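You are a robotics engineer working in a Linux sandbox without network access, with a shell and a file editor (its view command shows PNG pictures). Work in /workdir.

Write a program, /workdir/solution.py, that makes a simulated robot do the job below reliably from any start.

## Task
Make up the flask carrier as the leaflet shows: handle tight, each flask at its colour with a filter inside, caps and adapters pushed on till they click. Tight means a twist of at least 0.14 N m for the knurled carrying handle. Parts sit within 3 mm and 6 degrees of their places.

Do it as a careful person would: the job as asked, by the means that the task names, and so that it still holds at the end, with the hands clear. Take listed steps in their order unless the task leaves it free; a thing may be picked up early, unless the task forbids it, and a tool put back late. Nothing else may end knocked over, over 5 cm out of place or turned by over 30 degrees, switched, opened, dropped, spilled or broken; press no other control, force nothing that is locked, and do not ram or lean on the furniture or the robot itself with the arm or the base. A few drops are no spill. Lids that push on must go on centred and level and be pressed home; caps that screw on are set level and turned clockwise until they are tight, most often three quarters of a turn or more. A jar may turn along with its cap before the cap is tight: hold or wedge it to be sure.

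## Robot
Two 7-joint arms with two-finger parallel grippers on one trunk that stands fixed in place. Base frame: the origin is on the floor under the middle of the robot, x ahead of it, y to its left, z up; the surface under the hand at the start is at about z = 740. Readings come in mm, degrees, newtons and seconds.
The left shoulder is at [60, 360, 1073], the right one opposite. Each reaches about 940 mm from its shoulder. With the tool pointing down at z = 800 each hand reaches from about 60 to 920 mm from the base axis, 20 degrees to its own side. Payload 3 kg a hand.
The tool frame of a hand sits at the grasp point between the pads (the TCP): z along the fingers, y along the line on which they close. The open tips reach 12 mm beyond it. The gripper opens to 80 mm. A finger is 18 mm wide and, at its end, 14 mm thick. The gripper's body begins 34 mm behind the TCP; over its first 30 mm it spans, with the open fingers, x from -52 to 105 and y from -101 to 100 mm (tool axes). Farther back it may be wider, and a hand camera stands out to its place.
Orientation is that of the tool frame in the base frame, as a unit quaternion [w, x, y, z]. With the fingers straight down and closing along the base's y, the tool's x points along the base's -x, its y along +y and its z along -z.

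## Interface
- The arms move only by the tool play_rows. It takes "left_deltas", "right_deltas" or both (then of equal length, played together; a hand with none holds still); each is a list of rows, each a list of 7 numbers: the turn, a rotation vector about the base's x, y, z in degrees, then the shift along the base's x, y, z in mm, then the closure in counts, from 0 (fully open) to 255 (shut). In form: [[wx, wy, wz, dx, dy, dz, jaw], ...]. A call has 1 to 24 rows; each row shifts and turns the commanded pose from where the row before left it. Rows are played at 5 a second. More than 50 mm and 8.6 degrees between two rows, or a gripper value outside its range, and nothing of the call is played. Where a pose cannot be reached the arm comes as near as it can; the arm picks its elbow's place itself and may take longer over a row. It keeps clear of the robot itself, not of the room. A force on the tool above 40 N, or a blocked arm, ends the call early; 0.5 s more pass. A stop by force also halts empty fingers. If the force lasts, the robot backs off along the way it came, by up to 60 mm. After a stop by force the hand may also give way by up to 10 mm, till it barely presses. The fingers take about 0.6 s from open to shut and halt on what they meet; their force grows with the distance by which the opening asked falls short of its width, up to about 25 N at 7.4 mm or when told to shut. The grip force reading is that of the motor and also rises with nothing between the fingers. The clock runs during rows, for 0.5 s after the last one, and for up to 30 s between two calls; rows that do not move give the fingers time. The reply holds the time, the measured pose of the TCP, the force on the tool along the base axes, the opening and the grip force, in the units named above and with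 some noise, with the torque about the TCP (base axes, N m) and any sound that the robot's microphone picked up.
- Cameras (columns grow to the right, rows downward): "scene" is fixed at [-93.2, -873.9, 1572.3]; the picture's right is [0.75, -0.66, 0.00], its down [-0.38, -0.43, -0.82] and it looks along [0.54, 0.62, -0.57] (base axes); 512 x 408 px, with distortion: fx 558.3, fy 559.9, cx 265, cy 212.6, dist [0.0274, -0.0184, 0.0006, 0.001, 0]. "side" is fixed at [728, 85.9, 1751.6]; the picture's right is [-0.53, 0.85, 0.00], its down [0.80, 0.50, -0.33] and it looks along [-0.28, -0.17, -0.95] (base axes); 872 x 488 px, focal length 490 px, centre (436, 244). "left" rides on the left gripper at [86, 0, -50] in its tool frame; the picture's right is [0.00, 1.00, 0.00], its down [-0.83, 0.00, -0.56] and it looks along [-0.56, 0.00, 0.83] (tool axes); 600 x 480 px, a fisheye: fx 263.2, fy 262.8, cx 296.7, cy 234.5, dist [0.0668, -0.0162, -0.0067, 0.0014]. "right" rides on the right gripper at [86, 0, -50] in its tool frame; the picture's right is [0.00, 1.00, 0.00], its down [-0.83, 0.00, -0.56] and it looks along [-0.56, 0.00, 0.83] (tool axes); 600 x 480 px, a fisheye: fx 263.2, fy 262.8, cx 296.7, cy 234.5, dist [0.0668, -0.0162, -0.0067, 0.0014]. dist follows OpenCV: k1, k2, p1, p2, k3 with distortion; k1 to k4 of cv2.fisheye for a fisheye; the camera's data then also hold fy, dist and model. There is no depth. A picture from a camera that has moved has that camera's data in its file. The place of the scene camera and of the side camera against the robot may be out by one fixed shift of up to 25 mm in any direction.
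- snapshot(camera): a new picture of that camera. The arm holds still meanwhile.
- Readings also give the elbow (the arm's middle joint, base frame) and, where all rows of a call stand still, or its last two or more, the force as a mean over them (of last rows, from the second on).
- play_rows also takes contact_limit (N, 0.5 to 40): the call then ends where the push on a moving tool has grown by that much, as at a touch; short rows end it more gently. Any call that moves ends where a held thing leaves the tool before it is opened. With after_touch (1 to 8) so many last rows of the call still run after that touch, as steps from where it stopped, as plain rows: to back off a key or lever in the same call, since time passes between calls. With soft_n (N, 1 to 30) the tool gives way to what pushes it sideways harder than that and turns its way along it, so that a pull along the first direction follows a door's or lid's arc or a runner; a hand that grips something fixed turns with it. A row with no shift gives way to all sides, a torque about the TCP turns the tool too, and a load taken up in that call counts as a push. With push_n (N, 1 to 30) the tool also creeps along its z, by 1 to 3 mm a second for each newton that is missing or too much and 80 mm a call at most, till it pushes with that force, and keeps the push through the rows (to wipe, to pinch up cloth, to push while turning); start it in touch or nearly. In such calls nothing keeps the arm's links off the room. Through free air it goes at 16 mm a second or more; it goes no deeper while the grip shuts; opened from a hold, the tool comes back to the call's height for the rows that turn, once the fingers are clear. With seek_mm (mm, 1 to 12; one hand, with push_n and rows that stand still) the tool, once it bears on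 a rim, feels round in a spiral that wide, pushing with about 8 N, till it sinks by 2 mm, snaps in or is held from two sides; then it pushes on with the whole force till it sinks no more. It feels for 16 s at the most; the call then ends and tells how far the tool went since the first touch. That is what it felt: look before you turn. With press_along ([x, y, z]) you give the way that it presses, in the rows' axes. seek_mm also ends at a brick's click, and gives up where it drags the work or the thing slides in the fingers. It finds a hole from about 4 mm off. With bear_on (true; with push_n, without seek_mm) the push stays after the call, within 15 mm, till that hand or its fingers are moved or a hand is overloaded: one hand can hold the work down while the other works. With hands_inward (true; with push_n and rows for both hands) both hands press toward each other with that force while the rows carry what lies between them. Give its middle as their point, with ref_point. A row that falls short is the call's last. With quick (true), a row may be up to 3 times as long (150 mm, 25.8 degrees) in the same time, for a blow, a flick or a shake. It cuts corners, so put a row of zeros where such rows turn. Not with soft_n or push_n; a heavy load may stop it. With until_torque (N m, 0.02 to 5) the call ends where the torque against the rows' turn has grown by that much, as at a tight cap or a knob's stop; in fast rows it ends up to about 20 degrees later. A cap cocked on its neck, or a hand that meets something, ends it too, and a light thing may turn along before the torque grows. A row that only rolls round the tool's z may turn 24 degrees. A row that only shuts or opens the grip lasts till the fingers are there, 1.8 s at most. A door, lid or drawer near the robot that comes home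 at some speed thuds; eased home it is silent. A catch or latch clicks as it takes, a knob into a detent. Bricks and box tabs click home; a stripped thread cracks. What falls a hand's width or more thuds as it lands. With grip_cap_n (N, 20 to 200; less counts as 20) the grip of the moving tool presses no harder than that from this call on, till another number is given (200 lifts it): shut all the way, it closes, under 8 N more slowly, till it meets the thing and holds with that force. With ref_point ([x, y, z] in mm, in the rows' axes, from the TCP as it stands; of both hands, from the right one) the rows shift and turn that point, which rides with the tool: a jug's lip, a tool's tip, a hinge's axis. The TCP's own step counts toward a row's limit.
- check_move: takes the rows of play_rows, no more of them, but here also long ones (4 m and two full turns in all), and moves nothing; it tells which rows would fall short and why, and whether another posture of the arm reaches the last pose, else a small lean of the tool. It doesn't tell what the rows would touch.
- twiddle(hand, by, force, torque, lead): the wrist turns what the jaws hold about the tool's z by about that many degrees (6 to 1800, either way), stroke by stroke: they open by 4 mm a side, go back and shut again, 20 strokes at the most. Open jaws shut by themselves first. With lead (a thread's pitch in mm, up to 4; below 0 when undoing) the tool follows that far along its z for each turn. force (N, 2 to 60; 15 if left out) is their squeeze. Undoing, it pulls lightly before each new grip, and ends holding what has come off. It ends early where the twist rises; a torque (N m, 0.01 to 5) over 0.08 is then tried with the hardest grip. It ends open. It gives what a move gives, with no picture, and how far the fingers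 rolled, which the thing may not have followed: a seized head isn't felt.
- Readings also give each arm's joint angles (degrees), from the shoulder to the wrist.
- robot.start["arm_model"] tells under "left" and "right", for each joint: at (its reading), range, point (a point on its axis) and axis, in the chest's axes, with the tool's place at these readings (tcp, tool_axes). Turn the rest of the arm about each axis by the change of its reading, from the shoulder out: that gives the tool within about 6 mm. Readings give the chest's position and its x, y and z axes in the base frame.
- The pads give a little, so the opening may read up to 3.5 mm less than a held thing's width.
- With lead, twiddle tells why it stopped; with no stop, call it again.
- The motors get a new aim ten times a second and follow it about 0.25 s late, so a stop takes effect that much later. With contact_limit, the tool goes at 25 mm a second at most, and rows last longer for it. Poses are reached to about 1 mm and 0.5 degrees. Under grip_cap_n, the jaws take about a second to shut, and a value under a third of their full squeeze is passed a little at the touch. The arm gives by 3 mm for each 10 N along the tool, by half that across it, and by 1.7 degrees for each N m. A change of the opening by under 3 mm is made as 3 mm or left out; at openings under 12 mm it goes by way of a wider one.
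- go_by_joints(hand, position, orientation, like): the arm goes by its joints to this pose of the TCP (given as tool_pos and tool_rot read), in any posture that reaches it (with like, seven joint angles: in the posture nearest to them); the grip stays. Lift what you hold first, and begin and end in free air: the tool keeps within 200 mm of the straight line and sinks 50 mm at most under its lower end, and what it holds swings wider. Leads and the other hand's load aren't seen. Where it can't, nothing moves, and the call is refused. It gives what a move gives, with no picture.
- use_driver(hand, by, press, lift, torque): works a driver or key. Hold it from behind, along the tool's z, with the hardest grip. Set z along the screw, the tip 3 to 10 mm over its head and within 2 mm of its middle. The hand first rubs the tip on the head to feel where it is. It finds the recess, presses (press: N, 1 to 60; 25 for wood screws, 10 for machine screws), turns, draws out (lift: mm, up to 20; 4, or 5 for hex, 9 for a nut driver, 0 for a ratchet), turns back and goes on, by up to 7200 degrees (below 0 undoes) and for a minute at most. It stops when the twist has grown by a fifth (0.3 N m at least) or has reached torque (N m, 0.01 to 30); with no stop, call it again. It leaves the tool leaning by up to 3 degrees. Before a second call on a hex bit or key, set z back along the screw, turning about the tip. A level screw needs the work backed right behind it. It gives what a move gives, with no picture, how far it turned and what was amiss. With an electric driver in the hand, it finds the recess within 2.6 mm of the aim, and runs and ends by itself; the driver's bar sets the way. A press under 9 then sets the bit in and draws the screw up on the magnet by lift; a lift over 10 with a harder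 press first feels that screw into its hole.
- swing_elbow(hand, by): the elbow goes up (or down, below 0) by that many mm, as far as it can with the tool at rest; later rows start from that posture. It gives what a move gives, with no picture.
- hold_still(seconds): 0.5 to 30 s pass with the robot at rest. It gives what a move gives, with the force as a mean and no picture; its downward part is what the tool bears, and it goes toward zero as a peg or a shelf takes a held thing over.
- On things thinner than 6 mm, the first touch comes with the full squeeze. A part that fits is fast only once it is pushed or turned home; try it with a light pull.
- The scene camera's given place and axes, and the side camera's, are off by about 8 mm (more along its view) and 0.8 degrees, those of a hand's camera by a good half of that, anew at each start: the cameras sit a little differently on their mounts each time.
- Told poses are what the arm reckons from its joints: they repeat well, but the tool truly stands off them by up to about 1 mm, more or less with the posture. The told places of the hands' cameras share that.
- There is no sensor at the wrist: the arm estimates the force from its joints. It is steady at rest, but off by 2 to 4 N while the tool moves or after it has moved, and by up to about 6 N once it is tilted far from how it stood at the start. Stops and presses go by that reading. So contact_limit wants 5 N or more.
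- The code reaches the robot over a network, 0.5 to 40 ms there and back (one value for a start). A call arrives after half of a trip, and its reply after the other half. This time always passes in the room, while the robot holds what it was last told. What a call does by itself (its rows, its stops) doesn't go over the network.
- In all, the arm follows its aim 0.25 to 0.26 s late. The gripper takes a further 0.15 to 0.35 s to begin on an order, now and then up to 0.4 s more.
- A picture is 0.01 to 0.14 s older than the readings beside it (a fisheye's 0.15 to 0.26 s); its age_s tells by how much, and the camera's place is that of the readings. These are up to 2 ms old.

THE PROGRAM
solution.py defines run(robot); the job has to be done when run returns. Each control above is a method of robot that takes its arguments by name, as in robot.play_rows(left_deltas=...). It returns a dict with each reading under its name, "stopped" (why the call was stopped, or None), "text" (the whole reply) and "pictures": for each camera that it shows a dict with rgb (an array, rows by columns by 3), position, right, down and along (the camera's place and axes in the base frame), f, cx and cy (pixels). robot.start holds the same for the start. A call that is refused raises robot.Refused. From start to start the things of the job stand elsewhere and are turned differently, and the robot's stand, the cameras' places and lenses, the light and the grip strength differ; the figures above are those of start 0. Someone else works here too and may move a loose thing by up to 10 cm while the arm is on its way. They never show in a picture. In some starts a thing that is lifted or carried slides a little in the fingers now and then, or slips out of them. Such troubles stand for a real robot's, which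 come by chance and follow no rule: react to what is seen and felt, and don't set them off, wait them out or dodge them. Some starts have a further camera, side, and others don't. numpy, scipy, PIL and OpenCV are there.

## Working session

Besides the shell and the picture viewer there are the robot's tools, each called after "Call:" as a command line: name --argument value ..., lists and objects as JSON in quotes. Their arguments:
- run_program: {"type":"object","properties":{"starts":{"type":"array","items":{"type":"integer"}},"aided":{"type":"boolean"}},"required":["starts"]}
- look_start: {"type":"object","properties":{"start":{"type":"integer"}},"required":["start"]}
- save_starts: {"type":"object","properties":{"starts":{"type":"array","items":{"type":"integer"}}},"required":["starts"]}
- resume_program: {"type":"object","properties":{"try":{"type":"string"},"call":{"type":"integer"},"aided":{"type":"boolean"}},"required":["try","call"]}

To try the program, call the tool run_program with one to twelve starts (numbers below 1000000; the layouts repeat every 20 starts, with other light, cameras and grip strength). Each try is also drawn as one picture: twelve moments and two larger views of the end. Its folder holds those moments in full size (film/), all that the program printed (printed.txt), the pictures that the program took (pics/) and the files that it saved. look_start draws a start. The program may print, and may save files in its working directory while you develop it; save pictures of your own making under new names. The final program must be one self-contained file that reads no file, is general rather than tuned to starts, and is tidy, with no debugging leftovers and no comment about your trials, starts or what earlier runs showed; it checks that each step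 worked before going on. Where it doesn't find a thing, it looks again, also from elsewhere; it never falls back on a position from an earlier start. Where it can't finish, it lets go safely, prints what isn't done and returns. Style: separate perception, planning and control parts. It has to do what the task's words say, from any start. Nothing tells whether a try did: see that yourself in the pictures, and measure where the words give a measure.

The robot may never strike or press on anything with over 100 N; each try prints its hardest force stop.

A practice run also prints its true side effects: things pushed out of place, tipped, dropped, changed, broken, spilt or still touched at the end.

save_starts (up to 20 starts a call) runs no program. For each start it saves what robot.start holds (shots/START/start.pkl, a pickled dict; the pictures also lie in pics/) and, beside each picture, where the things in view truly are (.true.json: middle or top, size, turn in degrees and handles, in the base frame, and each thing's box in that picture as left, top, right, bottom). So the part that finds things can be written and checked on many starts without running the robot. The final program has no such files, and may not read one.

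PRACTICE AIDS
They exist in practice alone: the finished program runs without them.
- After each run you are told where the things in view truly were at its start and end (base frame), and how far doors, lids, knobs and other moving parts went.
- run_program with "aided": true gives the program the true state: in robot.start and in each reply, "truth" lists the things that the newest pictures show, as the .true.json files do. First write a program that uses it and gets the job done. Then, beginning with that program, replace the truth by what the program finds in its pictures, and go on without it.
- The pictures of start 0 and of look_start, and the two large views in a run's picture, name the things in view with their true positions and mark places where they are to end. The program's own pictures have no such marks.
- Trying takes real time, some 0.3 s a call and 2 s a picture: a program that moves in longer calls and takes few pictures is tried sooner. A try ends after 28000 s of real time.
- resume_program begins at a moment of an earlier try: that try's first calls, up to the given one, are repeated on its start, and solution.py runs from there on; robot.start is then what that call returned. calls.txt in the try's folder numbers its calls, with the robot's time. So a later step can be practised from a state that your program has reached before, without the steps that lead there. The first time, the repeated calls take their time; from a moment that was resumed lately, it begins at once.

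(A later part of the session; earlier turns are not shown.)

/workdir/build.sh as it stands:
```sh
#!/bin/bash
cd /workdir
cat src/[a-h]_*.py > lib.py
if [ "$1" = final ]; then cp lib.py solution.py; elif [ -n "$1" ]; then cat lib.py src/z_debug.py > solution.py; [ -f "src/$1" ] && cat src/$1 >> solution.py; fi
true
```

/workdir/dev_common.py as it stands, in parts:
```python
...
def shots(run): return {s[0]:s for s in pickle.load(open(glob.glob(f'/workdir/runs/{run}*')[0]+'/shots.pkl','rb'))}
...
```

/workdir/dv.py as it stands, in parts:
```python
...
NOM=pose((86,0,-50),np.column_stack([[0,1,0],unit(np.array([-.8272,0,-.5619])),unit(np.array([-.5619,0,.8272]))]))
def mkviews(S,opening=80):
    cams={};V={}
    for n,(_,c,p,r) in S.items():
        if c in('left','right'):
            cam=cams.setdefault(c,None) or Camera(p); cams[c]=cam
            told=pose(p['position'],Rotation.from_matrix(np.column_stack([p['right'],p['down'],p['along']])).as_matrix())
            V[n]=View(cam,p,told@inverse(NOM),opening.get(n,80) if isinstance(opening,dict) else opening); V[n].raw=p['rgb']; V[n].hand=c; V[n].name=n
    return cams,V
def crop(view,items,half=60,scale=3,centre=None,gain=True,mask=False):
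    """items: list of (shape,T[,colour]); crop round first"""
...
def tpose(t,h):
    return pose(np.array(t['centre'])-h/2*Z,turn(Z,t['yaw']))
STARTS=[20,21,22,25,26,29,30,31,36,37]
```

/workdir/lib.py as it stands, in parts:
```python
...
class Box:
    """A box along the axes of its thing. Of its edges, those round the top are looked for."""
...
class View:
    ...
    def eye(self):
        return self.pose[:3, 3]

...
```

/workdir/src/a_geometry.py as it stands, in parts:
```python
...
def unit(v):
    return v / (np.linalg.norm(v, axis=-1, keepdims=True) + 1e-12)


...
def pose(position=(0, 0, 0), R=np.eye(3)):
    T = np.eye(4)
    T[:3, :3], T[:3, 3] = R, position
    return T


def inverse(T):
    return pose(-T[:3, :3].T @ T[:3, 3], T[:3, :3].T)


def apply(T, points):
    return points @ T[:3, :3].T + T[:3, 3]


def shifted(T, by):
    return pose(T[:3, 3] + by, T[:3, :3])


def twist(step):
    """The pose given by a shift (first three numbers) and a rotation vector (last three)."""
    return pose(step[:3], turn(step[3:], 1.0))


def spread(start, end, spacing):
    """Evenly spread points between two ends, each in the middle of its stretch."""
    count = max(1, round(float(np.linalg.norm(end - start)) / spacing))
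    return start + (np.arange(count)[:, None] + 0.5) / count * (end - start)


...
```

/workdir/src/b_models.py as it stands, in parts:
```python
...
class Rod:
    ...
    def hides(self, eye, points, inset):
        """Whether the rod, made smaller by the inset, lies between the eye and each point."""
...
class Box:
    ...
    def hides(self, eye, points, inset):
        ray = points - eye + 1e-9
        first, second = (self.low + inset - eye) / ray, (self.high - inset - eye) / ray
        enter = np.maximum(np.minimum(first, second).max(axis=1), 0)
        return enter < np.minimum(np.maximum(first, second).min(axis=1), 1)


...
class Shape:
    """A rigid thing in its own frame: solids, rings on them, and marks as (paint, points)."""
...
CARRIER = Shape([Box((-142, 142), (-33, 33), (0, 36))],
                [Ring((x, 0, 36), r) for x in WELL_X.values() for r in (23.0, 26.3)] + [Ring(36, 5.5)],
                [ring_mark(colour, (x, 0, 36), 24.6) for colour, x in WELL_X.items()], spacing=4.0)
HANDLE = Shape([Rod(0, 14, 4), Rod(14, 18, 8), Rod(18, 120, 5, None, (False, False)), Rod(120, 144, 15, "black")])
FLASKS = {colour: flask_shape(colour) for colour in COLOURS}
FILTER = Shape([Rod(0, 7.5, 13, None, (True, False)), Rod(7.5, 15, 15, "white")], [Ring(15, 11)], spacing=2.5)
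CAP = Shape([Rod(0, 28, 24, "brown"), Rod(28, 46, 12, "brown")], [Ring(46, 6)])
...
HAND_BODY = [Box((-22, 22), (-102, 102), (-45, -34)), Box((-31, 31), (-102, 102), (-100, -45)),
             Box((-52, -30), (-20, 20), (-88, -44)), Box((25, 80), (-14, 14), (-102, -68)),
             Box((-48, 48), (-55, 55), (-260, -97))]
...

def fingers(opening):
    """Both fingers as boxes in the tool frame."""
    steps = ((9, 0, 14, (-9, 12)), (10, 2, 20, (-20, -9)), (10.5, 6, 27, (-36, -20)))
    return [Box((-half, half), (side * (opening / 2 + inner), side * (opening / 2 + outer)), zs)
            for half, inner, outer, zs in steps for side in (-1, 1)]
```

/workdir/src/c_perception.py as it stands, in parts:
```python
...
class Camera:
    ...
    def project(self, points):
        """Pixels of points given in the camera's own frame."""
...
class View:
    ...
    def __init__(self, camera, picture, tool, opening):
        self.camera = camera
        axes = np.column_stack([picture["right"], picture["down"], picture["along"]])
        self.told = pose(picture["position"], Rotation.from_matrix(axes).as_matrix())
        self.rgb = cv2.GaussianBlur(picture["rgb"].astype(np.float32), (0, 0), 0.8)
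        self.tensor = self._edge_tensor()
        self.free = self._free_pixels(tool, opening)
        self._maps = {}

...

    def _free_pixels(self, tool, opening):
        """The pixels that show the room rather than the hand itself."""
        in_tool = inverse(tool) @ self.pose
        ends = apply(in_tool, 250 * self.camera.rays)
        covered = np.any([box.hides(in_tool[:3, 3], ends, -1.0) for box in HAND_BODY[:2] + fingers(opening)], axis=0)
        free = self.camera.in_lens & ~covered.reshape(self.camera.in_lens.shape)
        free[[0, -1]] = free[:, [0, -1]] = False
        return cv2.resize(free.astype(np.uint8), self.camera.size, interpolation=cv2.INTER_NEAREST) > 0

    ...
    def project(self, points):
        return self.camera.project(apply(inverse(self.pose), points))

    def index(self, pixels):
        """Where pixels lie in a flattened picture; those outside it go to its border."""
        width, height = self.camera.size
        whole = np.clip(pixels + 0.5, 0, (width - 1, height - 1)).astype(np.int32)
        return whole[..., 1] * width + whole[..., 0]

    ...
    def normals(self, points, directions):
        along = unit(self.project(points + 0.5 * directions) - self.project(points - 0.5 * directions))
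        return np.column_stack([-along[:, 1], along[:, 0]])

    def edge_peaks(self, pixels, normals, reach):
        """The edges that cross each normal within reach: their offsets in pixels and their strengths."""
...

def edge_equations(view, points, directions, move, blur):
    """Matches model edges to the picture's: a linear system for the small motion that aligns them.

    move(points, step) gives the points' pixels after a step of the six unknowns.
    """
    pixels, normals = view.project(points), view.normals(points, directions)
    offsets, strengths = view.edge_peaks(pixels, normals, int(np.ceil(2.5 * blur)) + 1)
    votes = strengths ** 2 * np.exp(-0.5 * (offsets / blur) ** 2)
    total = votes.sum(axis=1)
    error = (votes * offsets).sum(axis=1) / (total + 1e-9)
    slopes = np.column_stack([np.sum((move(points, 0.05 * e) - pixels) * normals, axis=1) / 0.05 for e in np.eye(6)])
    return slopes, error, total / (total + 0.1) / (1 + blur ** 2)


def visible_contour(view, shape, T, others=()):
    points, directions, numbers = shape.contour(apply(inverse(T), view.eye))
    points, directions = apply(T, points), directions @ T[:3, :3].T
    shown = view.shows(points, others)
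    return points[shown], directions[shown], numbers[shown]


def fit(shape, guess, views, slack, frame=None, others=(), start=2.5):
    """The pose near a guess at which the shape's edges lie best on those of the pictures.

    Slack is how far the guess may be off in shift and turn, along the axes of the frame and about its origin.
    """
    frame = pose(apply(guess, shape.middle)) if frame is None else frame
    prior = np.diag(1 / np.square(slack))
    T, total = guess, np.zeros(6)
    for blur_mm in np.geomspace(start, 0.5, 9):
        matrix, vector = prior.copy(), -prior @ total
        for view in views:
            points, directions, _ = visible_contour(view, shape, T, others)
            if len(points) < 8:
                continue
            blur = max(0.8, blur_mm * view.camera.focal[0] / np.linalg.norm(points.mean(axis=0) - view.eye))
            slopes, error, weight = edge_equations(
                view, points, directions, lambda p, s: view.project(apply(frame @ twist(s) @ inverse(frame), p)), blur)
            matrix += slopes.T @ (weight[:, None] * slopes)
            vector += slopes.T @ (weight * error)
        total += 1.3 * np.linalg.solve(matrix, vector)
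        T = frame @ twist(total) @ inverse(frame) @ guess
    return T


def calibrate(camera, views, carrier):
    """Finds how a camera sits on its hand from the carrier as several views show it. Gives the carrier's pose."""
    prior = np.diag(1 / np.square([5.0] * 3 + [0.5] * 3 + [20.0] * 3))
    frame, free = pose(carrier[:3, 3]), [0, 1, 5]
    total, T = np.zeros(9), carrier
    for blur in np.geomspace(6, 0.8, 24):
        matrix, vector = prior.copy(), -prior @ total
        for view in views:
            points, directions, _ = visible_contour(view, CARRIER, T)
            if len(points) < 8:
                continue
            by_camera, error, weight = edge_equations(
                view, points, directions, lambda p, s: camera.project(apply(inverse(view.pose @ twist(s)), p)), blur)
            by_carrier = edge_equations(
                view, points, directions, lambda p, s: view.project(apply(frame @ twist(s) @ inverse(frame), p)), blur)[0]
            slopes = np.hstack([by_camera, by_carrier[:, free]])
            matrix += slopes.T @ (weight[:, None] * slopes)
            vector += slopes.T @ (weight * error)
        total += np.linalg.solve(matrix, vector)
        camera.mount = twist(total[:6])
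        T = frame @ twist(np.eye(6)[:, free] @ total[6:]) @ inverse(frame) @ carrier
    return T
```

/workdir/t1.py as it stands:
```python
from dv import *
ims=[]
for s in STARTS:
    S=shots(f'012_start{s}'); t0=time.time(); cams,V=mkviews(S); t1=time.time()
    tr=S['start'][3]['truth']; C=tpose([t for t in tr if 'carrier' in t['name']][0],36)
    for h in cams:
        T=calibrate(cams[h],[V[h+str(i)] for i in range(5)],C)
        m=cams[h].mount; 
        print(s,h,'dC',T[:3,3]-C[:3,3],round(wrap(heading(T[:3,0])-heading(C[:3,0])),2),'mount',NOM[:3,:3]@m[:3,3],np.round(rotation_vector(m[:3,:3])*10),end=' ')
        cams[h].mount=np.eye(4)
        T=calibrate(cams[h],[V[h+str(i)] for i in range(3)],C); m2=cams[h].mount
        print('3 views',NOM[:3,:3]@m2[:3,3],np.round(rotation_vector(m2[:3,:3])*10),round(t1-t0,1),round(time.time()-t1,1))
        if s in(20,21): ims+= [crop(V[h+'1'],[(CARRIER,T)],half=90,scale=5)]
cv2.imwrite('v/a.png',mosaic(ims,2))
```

View /workdir/v/a.png

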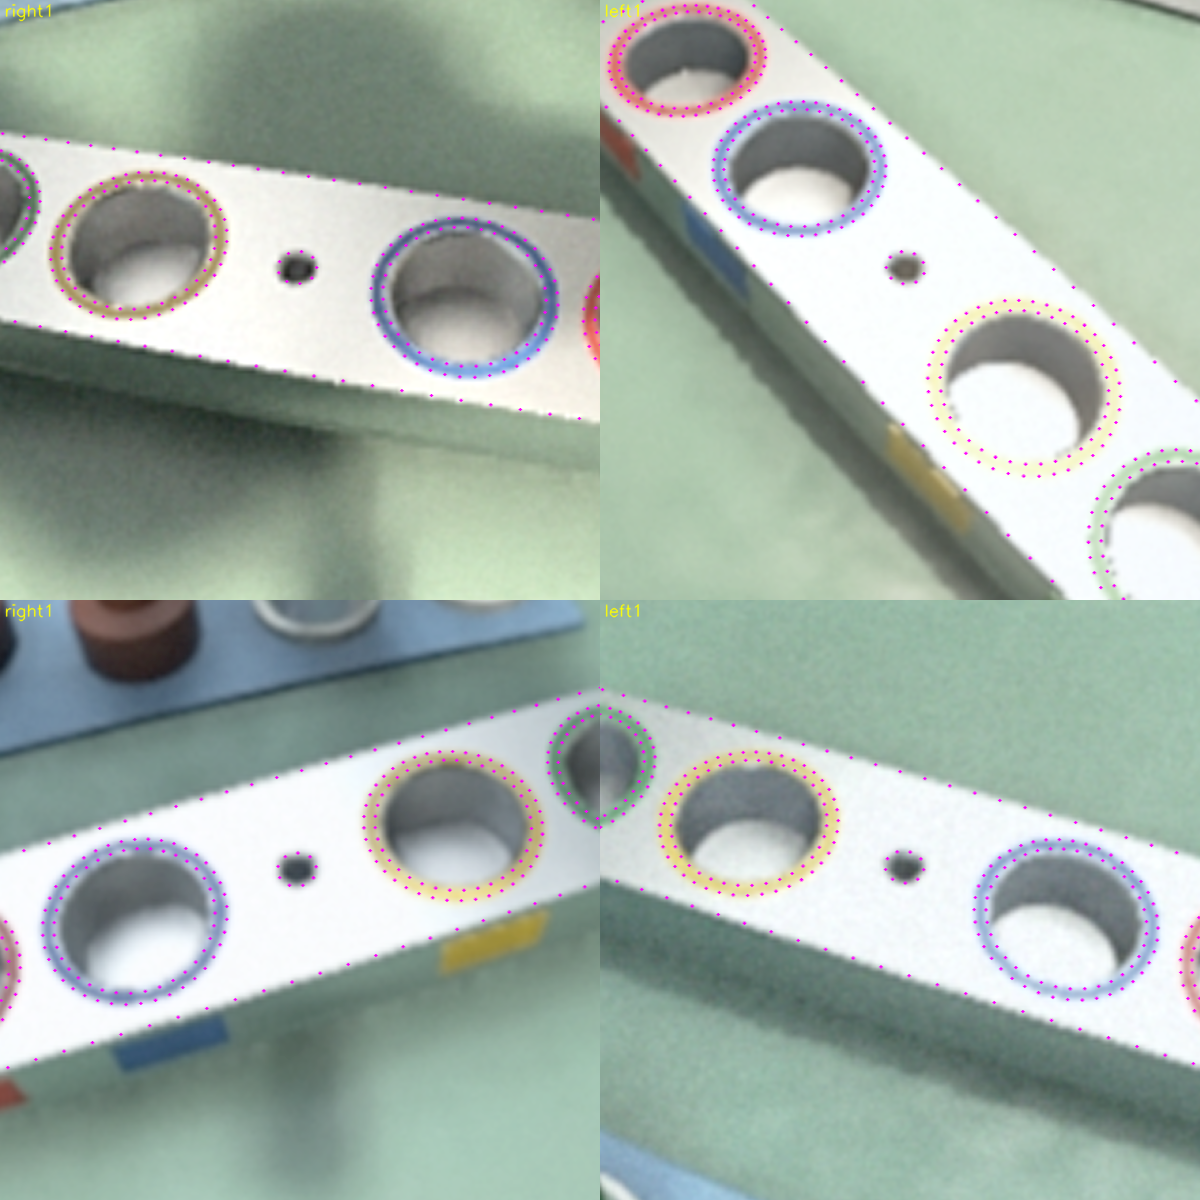

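```bash
cd /workdir; cat > t2.py <<'EOF'
from dv import *
ims=[]
pad=Shape([Box((-9,9),(s*40,s*54),(-9,10)) for s in(-1,1)])
for s in (20,25,30,37):
    S=shots(f'012_start{s}'); cams,V=mkviews(S)
    tr=S['start'][3]['truth']; C=tpose([t for t in tr if 'carrier' in t['name']][0],36)
    for h in cams:
        calibrate(cams[h],[V[h+str(i)] for i in range(5)],C)
    v=V['right3']; tool=v.told@inverse(NOM)
    for sg in(-1,1):
        c=apply(tool,np.array([0,sg*47,-5.]))
        im=crop(v,[(pad,pose((0,0,-1e4)))],half=24,scale=3.75,centre=c)
        uv=v.project(c); hp=24*263/np.linalg.norm(c-v.eye); k=3.75*60/hp
        for p in itertools.product((-9,9),(sg*40,),(-9,9)):
            q=225-k*(v.project(apply(tool,np.array(p,float)))-uv); cv2.circle(im,(int(q[0]),int(q[1])),2,(255,0,255),-1)
        for p in itertools.product((9,),(sg*50,),(-9,9)):
            q=225-k*(v.project(apply(tool,np.array(p,float)))-uv); cv2.circle(im,(int(q[0]),int(q[1])),2,(0,255,255),-1)
        ims.append(im)
cv2.imwrite('v/a.png',mosaic(ims,4))
EOF
python3 t2.py
```

```text
(no output)
```

View /workdir/v/a.png

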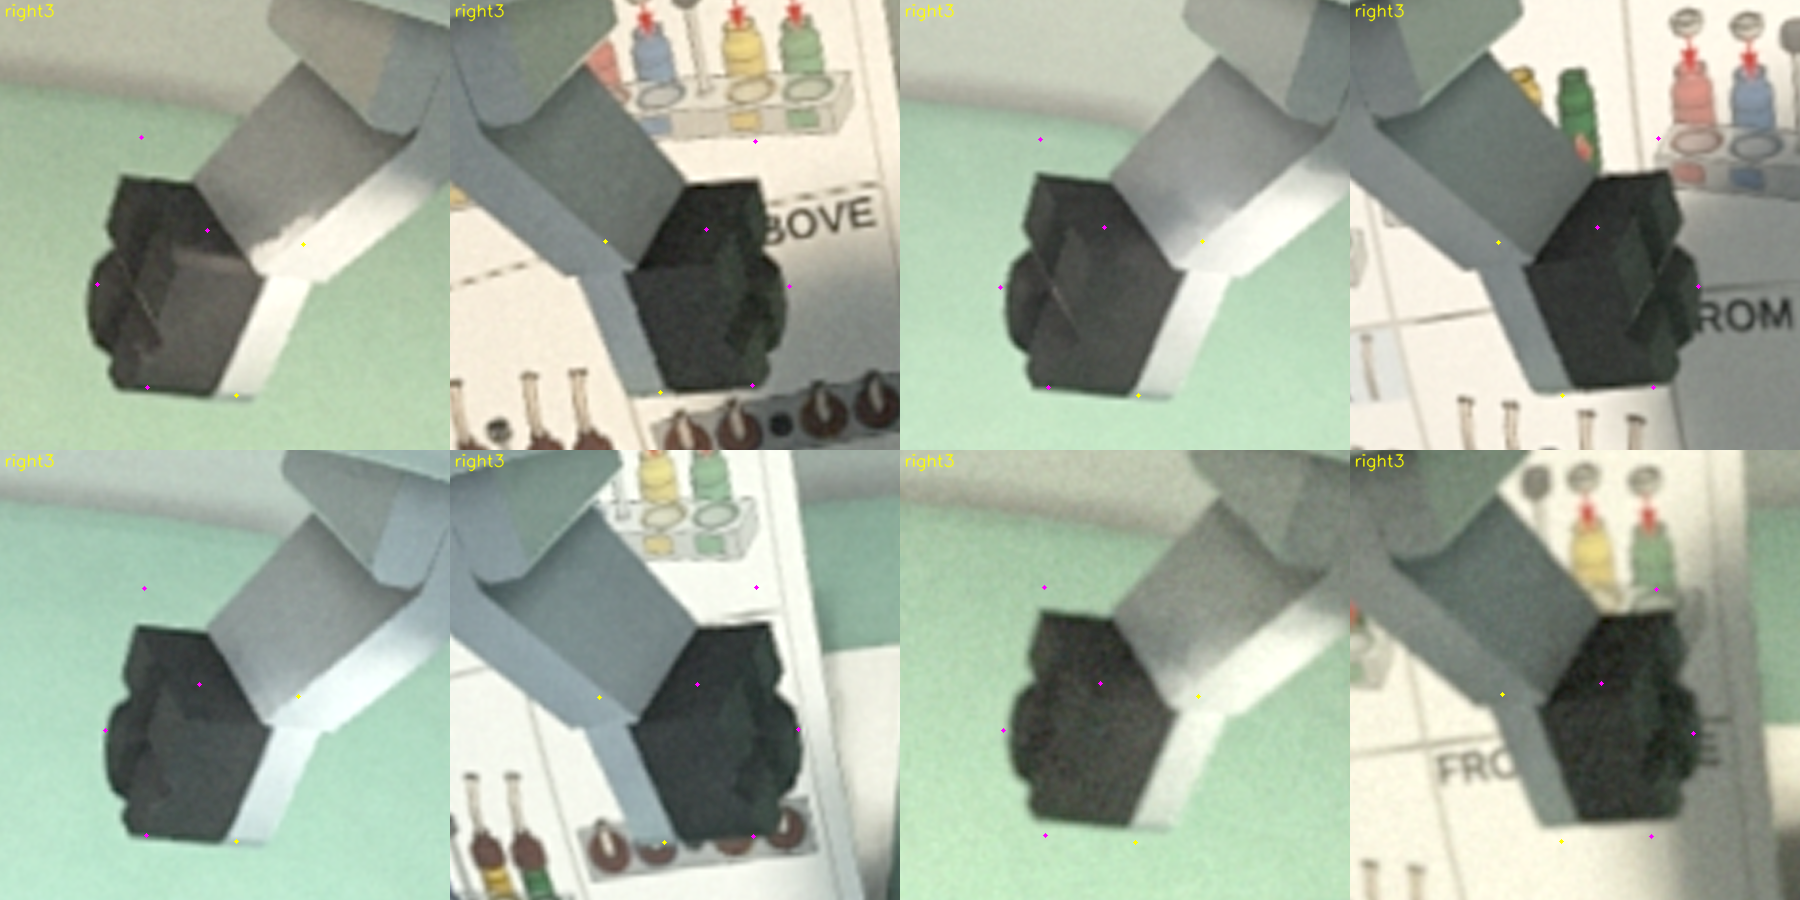

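```bash
cd /workdir; cat > t2.py <<'EOF'
from dv import *
def padedges(hx,z0,z1,y1):
    E=[]
    for s in(-1,1):
        for a,b in (((hx,41,z1),(hx,50,z1)),((-hx,40,z0),(-hx,y1-1,z0)),((hx,y1,z0+1),(hx,y1,z1-1)),((-hx+1,y1,z0),(hx-1,y1,z0))):
            a,b=np.array(a)*(1,s,1),np.array(b)*(1,s,1); P=spread(a,b,1.0); E.append((P,np.broadcast_to(unit(b-a),P.shape)))
    return [np.vstack(c) for c in zip(*E)]
data=[]
for s in STARTS:
    S=shots(f'012_start{s}'); cams,V=mkviews(S)
    tr=S['start'][3]['truth']; C=tpose([t for t in tr if 'carrier' in t['name']][0],36)
    for h in cams:
        calibrate(cams[h],[V[h+str(i)] for i in range(5)],C)
        q=np.array([8.8,-6.5,9.5,47.5]); 
        for blur in np.geomspace(3,.8,8):
            A=np.diag([1e4,.1,.1,.1]);b=np.zeros(4)
            for i in range(5):
                v=V[h+str(i)]; tool=v.told@inverse(NOM)
                P,D=padedges(*q); P0=apply(tool,P); uv=v.project(P0); n=v.normals(P0,D@tool[:3,:3].T)
                off,st=v.edge_peaks(uv,n,8); w=st**2*np.exp(-.5*(off/blur)**2); tot=w.sum(1); e=(w*off).sum(1)/(tot+1e-9); w=tot/(tot+.1)
                try: J=np.column_stack([((v.project(apply(tool,padedges(*(q+1e-4*d))[0]))-uv)*n).sum(1)/1e-4 for d in np.eye(4)])
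                except: continue
                A+=J.T@(w[:,None]*J); b+=J.T@(w*e)
            q+=np.linalg.solve(A,b)
        print(s,h,q); data.append(q)
print(np.round(np.median(data,0)*100),np.round(np.mean(data,0)*100),np.std(data,0))
EOF
python3 t2.py
```

```text
20 right [ 8.8 -6.5  9.5 47.5]
20 left [ 8.8 -6.5  9.5 47.5]
21 right [ 8.8 -6.5  9.5 47.5]
21 left [ 8.8 -6.5  9.5 47.5]
22 right [ 8.8 -6.5  9.5 47.5]
22 left [ 8.8 -6.5  9.5 47.5]
25 right [ 8.8 -6.5  9.5 47.5]
25 left [ 8.8 -6.5  9.5 47.5]
26 right [ 8.8 -6.5  9.5 47.5]
26 left [ 8.8 -6.5  9.5 47.5]
29 right [ 8.8 -6.5  9.5 47.5]
29 left [ 8.8 -6.5  9.5 47.5]
30 right [ 8.8 -6.5  9.5 47.5]
30 left [ 8.8 -6.5  9.5 47.5]
31 right [ 8.8 -6.5  9.5 47.5]
31 left [ 8.8 -6.5  9.5 47.5]
36 right [ 8.8 -6.5  9.5 47.5]
36 left [ 8.8 -6.5  9.5 47.5]
37 right [ 8.8 -6.5  9.5 47.5]
37 left [ 8.8 -6.5  9.5 47.5]
[ 880. -650.  950. 4750.] [ 880. -650.  950. 4750.] [0. 0. 0. 0.]
```

```bash
cd /workdir; sed -i 's/P=spread(a,b,1.0);/P=np.linspace(a,b,10);/' t2.py; python3 t2.py
```

```text
20 right [ 8.8 -5.   9.7 48.2]
20 left [ 8.8 -5.1  9.9 47.1]
21 right [ 8.9 -6.5  7.7 48. ]
21 left [ 8.8 -4.2 10.9 47.1]
22 right [ 8.9 -5.5  8.8 48.4]
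22 left [ 8.9 -6.3  8.6 48.8]
25 right [ 8.9 -5.4  9.3 49. ]
25 left [ 8.8 -5.1 10.  48.3]
26 right [ 8.9 -5.3  9.2 48.6]
26 left [ 8.9 -6.6  8.1 48.7]
29 right [ 8.8 -5.5  9.2 48.5]
29 left [ 8.9 -5.2  9.5 49.4]
30 right [ 8.9 -4.9  9.4 48.6]
30 left [ 8.8 -5.9  9.1 47.9]
31 right [ 8.8 -5.3  9.3 48.4]
31 left [ 8.9 -5.9  8.6 49.1]
36 right [ 8.8 -8.6  5.  46.9]
36 left [ 8.8 -6.3  8.5 47.3]
37 right [ 8.8 -6.8  7.3 47.7]
37 left [ 8.8 -6.9  7.4 48. ]
[ 884. -552.  916. 4836.] [ 884. -582.  878. 4820.] [0.  0.9 1.2 0.7]
```

```bash
cd /workdir; python3 - <<'EOF'
import re
p='src/b_models.py'; s=open(p).read()
s=s.replace('''def fingers(opening):''','''def pad_edges(opening, half=8.85, back=-5.8, tip=8.8, thick=8.2):
    """Points on the crisp edges of the two black pads, and their directions, in the tool frame."""
    lines = np.array([[(half, 1, tip), (half, thick + 2, tip)], [(-half, 0, back), (-half, thick - 1, back)],
                      [(half, thick, back + 1), (half, thick, tip - 1)],
                      [(1 - half, thick, back), (half - 1, thick, back)]]) + opening / 2 * Y
    lines = np.vstack([lines, lines * (1, -1, 1)])
    points = np.linspace(lines[:, 0], lines[:, 1], 10, axis=1)
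    return points.reshape(-1, 3), np.repeat(unit(lines[:, 1] - lines[:, 0]), 10, axis=0)


def fingers(opening):''')
open(p,'w').write(s)
p='src/c_perception.py'; s=open(p).read()
i=s.index('def calibrate(')
s=s[:i]+'''def calibrate(camera, views, carrier):
    """Finds how a camera sits on its hand, from its own pads and from the carrier in several views.

    Gives the carrier's pose, which is found along with it.
    """
    prior = np.diag(1 / np.square([5.0] * 3 + [0.5] * 3 + [20.0] * 3))
    frame, flat = pose(carrier[:3, 3]), np.eye(6)[:, [0, 1, 5]]
    total, T = np.zeros(9), carrier
    for step, blur in enumerate(np.geomspace(6, 0.8, 24)):
        matrix, vector = prior.copy(), -prior @ total
        for view in views:
            pads, along = pad_edges(view.opening)
            sights = [(*visible_contour(view, CARRIER, T)[:2], flat)]
            if step >= 6:
                sights.append((apply(view.tool, pads), along @ view.tool[:3, :3].T, 0 * flat))
            for points, directions, moved in sights:
                if len(points) < 8:
                    continue
                slopes, error, weight = edge_equations(view, points, directions, blur)
                slopes = np.hstack([-slopes(view.pose), slopes(frame) @ moved])
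                matrix += slopes.T @ (weight[:, None] * slopes)
                vector += slopes.T @ (weight * error)
        total += np.linalg.solve(matrix, vector)
        camera.mount = twist(total[:6])
        T = frame @ twist(flat @ total[6:]) @ inverse(frame) @ carrier
    return T


'''
i=s.index('def edge_equations'); j=s.index('def visible_contour')
s=s[:i]+'''def edge_equations(view, points, directions, blur):
    """Matches model edges to the picture's edges within about blur pixels.

    Gives a function that tells how far each point crosses its edge for a small shift and turn in a given
    frame, how far it has to go, and the weight of that match.
    """
    pixels, normals = view.project(points), view.normals(points, directions)
    offsets, strengths = view.edge_peaks(pixels, normals, int(np.ceil(2.5 * blur)) + 1)
    votes = strengths ** 2 * np.exp(-0.5 * (offsets / blur) ** 2)
    total = votes.sum(axis=1)
    error = (votes * offsets).sum(axis=1) / (total + 1e-9)
    per_mm = np.sum((view.project(points[:, None] + 0.05 * np.eye(3)) - pixels[:, None]) * normals[:, None], 2) / 0.05

    def slopes(frame):
        per_degree = np.radians(np.cross(points - frame[:3, 3], per_mm))
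        return np.hstack([per_mm @ frame[:3, :3], per_degree @ frame[:3, :3]])

    return slopes, error, total / (total + 0.1) / (1 + blur ** 2)


'''+s[j:]
s=s.replace('''            slopes, error, weight = edge_equations(
                view, points, directions, lambda p, s: view.project(apply(frame @ twist(s) @ inverse(frame), p)), blur)
''','''            slopes, error, weight = edge_equations(view, points, directions, blur)
            slopes = slopes(shifted(frame, frame[:3, :3] @ total[:3]))
''')
s=s.replace("        self.camera = camera\n        axes","        self.camera, self.tool, self.opening = camera, tool, opening\n        axes")
s=s.replace("self._free_pixels(tool, opening)","self._free_pixels()").replace("def _free_pixels(self, tool, opening):","def _free_pixels(self):").replace("inverse(tool) @ self.pose","inverse(self.tool) @ self.pose").replace('''        covered = np.any([box.hides(in_tool[:3, 3], ends, -1.0) for box in HAND_BODY[:2] + fingers(opening)], axis=0)
''','''        boxes = HAND_BODY[:2] + fingers(self.opening)
        covered = np.any([box.hides(in_tool[:3, 3], ends, -1.0) for box in boxes], axis=0)
''')
open(p,'w').write(s)
EOF
./build.sh; python3 t1.py
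cat > t3.py <<'EOF'
from dv import *
S=shots('004'); cams,V=mkviews(S,{'left_shut':0})
tr={}
for n in S:
    for t in S[n][3].get('truth',[]): tr[(t['name'],tuple(t['centre']))]=t
tr=list(tr.values()); C=tpose([t for t in tr if 'carrier' in t['name']][0],36)
calibrate(cams['left'],[V[n] for n in('caps','flasks','flasks_top','carrier_top')],C)
calibrate(cams['right'],[V[n] for n in('filters','lying','adapters_side')],C)
for h in cams: print(NOM[:3,:3]@cams[h].mount[:3,3])
ims=[]
for key,h,shape,names,half in (('cap',46,CAP,['caps','flasks_top'],40),('green-t',106,FLASKS['green'],['flasks','flasks_top'],60),('filter',15,FILTER,['filters','filter_tilt'],25),('handle',144,HANDLE,['adapters_side','lying'],80)):
    for t in [t for t in tr if key in t['name']][:2]:
        T0=tpose(t,h); T=fit(shape,T0,[V[n] for n in names],[3,3,3,1,1,1]); print(key,T[:3,3]-T0[:3,3])
        for n in names: ims.append(crop(V[n],[(shape,T)],half=half,scale=3.6))
cv2.imwrite('v/a.png',mosaic(ims,4))
EOF
python3 t3.py
```

```text
20 right dC [0.6 2.1 0. ] -0.48 mount [ 1.   5.2 -2.4] [2. 1. 2.] 3 views [ 1.   5.1 -2.3] [1. 1. 2.] 0.5 0.3
20 left dC [ 0.5 -0.1  0. ] -0.39 mount [-1.3  1.1 -1.7] [ 7.  0. -3.] 3 views [-1.5  0.6 -1.9] [ 9.  2. -3.] 0.5 0.6
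21 right dC [1.1 1.2 0. ] -0.49 mount [ 1.2  2.3 -6.4] [2. 1. 1.] 3 views [ 1.2  2.5 -6.3] [ 2. -0.  0.] 0.5 0.3
21 left dC [0.2 0.  0. ] -0.47 mount [-0.7 -4.8 -4.1] [ 3. -2.  2.] 3 views [-1.  -5.5 -4.3] [4. 1. 1.] 0.5 0.6
22 right dC [ 0.5 -0.1  0. ] -0.34 mount [ 0.4 -1.5 -2.3] [-2. -1. -3.] 3 views [ 0.4 -1.2 -2.2] [-2. -2. -2.] 0.4 0.3
22 left dC [ 0.3 -0.1  0. ] 0.04 mount [-0.9 -1.1 -4.8] [-1.  4. -3.] 3 views [-1.1 -1.5 -5. ] [ 1.  6. -4.] 0.4 0.6
25 right dC [-0.3  0.6  0. ] -0.08 mount [-4.   0.4  3.2] [-0.  0.  1.] 3 views [-3.9  0.6  3.2] [-0. -1.  1.] 0.4 0.2
25 left dC [-0.4  0.6  0. ] 0.46 mount [-2.2 -0.7  1.9] [ 4. -1.  3.] 3 views [-2.5 -1.   1.5] [7. 0. 2.] 0.4 0.5
26 right dC [0.2 0.5 0. ] 0.26 mount [-2.6 -0.3  3.7] [-1. -2.  1.] 3 views [-2.6 -0.3  3.7] [-1. -2.  2.] 0.4 0.3
26 left dC [-0.1 -0.2  0. ] 0.46 mount [-2.3  0.7  4.7] [ 0.  3. -2.] 3 views [-2.4  0.4  4.5] [ 1.  4. -4.] 0.4 0.6
29 right dC [1.  0.1 0. ] 0.02 mount [-0.6 -0.7 -5.6] [ 5. -1.  2.] 3 views [-0.7 -0.6 -5.8] [ 6. -1.  3.] 0.4 0.3
29 left dC [ 1.  -0.4  0. ] 0.23 mount [-5.9 -0.9 -2. ] [ 3. -1. -2.] 3 views [-6.  -1.2 -2.2] [ 4.  0. -2.] 0.4 0.5
30 right dC [0.3 0.4 0. ] -0.44 mount [-2.9 -1.5 -4.8] [ 4. -3. -0.] 3 views [-2.8 -1.4 -4.7] [ 4. -3.  0.] 0.4 0.3
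30 left dC [ 0.9 -1.   0. ] -0.45 mount [-3.1 -2.3  5.6] [-4.  1.  0.] 3 views [-3.4 -2.4  5.4] [-2.  2.  0.] 0.4 0.5
31 right dC [1.  0.8 0. ] -0.23 mount [ 1.  -1.2  1.9] [ 3. -6.  4.] 3 views [ 1.  -1.4  2. ] [ 3. -5.  3.] 0.3 0.3
31 left dC [ 0.6 -0.3  0. ] -0.24 mount [  0.5   3.5 -12.6] [ 1. -4. -4.] 3 views [  0.4   3.1 -12.8] [ 2. -2. -5.] 0.3 0.5
36 right dC [-0.  -0.4  0. ] 0.29 mount [-7.5  3.8  0.4] [-5.  1.  0.] 3 views [-7.5  4.1  0.6] [-6.  0.  1.] 0.4 0.3
36 left dC [-0.3 -0.8  0. ] 0.36 mount [-7.6 -7.9  9.7] [ 3. -2. -0.] 3 views [-7.9 -8.6  9.6] [ 4.  1. -3.] 0.4 0.5
37 right dC [0.7 0.3 0. ] -0.13 mount [ 2.1  1.8 -4.2] [-0.  4. -7.] 3 views [ 2.3  1.6 -3.9] [-2.  5. -8.] 0.4 0.3
37 left dC [0.4 0.1 0. ] -0.4 mount [2.1 3.3 1.9] [-3. -0.  6.] 3 views [2.1 2.8 1.7] [-2.  1.  4.] 0.4 0.5Traceback (most recent call last):
  File "/workdir/t3.py", line 6, in <module>
    tr=list(tr.values()); C=tpose([t for t in tr if 'carrier' in t['name']][0],36)
                                  ~~~~~~~~~~~~~~~~~~~~~~~~~~~~~~~~~~~~~~~~~^^^
IndexError: list index out of range
```

View /workdir/v/a.png

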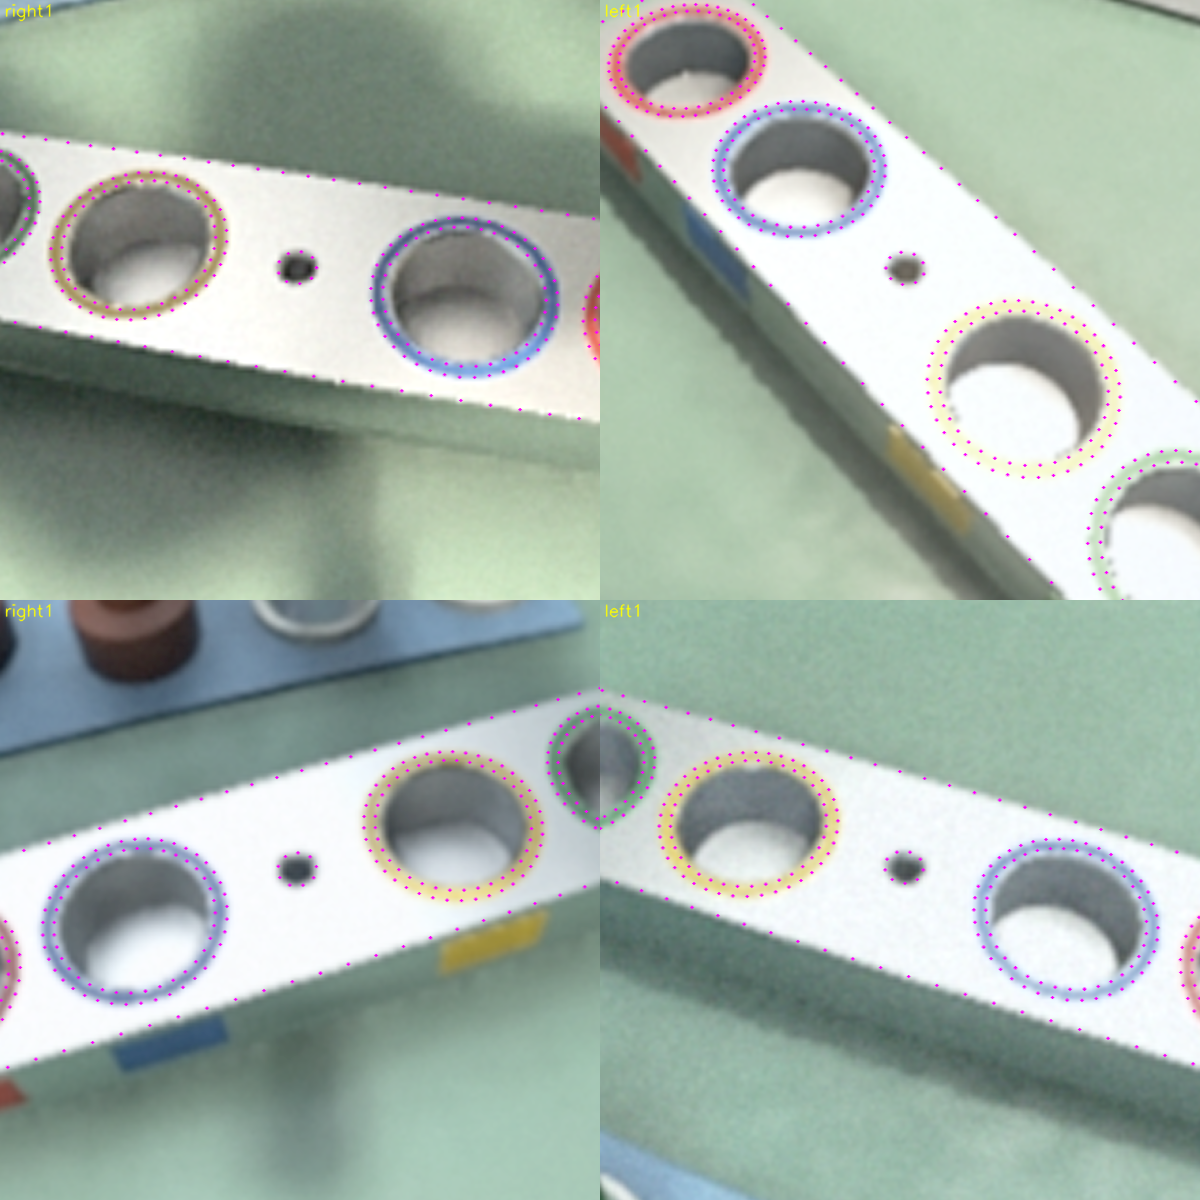

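```bash
cd /workdir; sed -i 's/back=-5.8, tip=8.8, thick=8.2/back=-5.5, tip=9.2, thick=8.4/' src/b_models.py; ./build.sh; sed -i 's/^tr=list(tr.values());/tr=layout_truth(0);/' t3.py; python3 t3.py
```

```text
[0.7 0.6 2.1]
[ 9.3  3.5 -4.6]
cap [ 4.1 -1.1 -4. ]
cap [ 0.9  5.4 -2.5]
green-t [2.8 5.7 2.3]
filter [ 0.2 -0.6  1.3]
filter [0.6 0.4 0.8]
handle [1.5 5.4 1.2]
```

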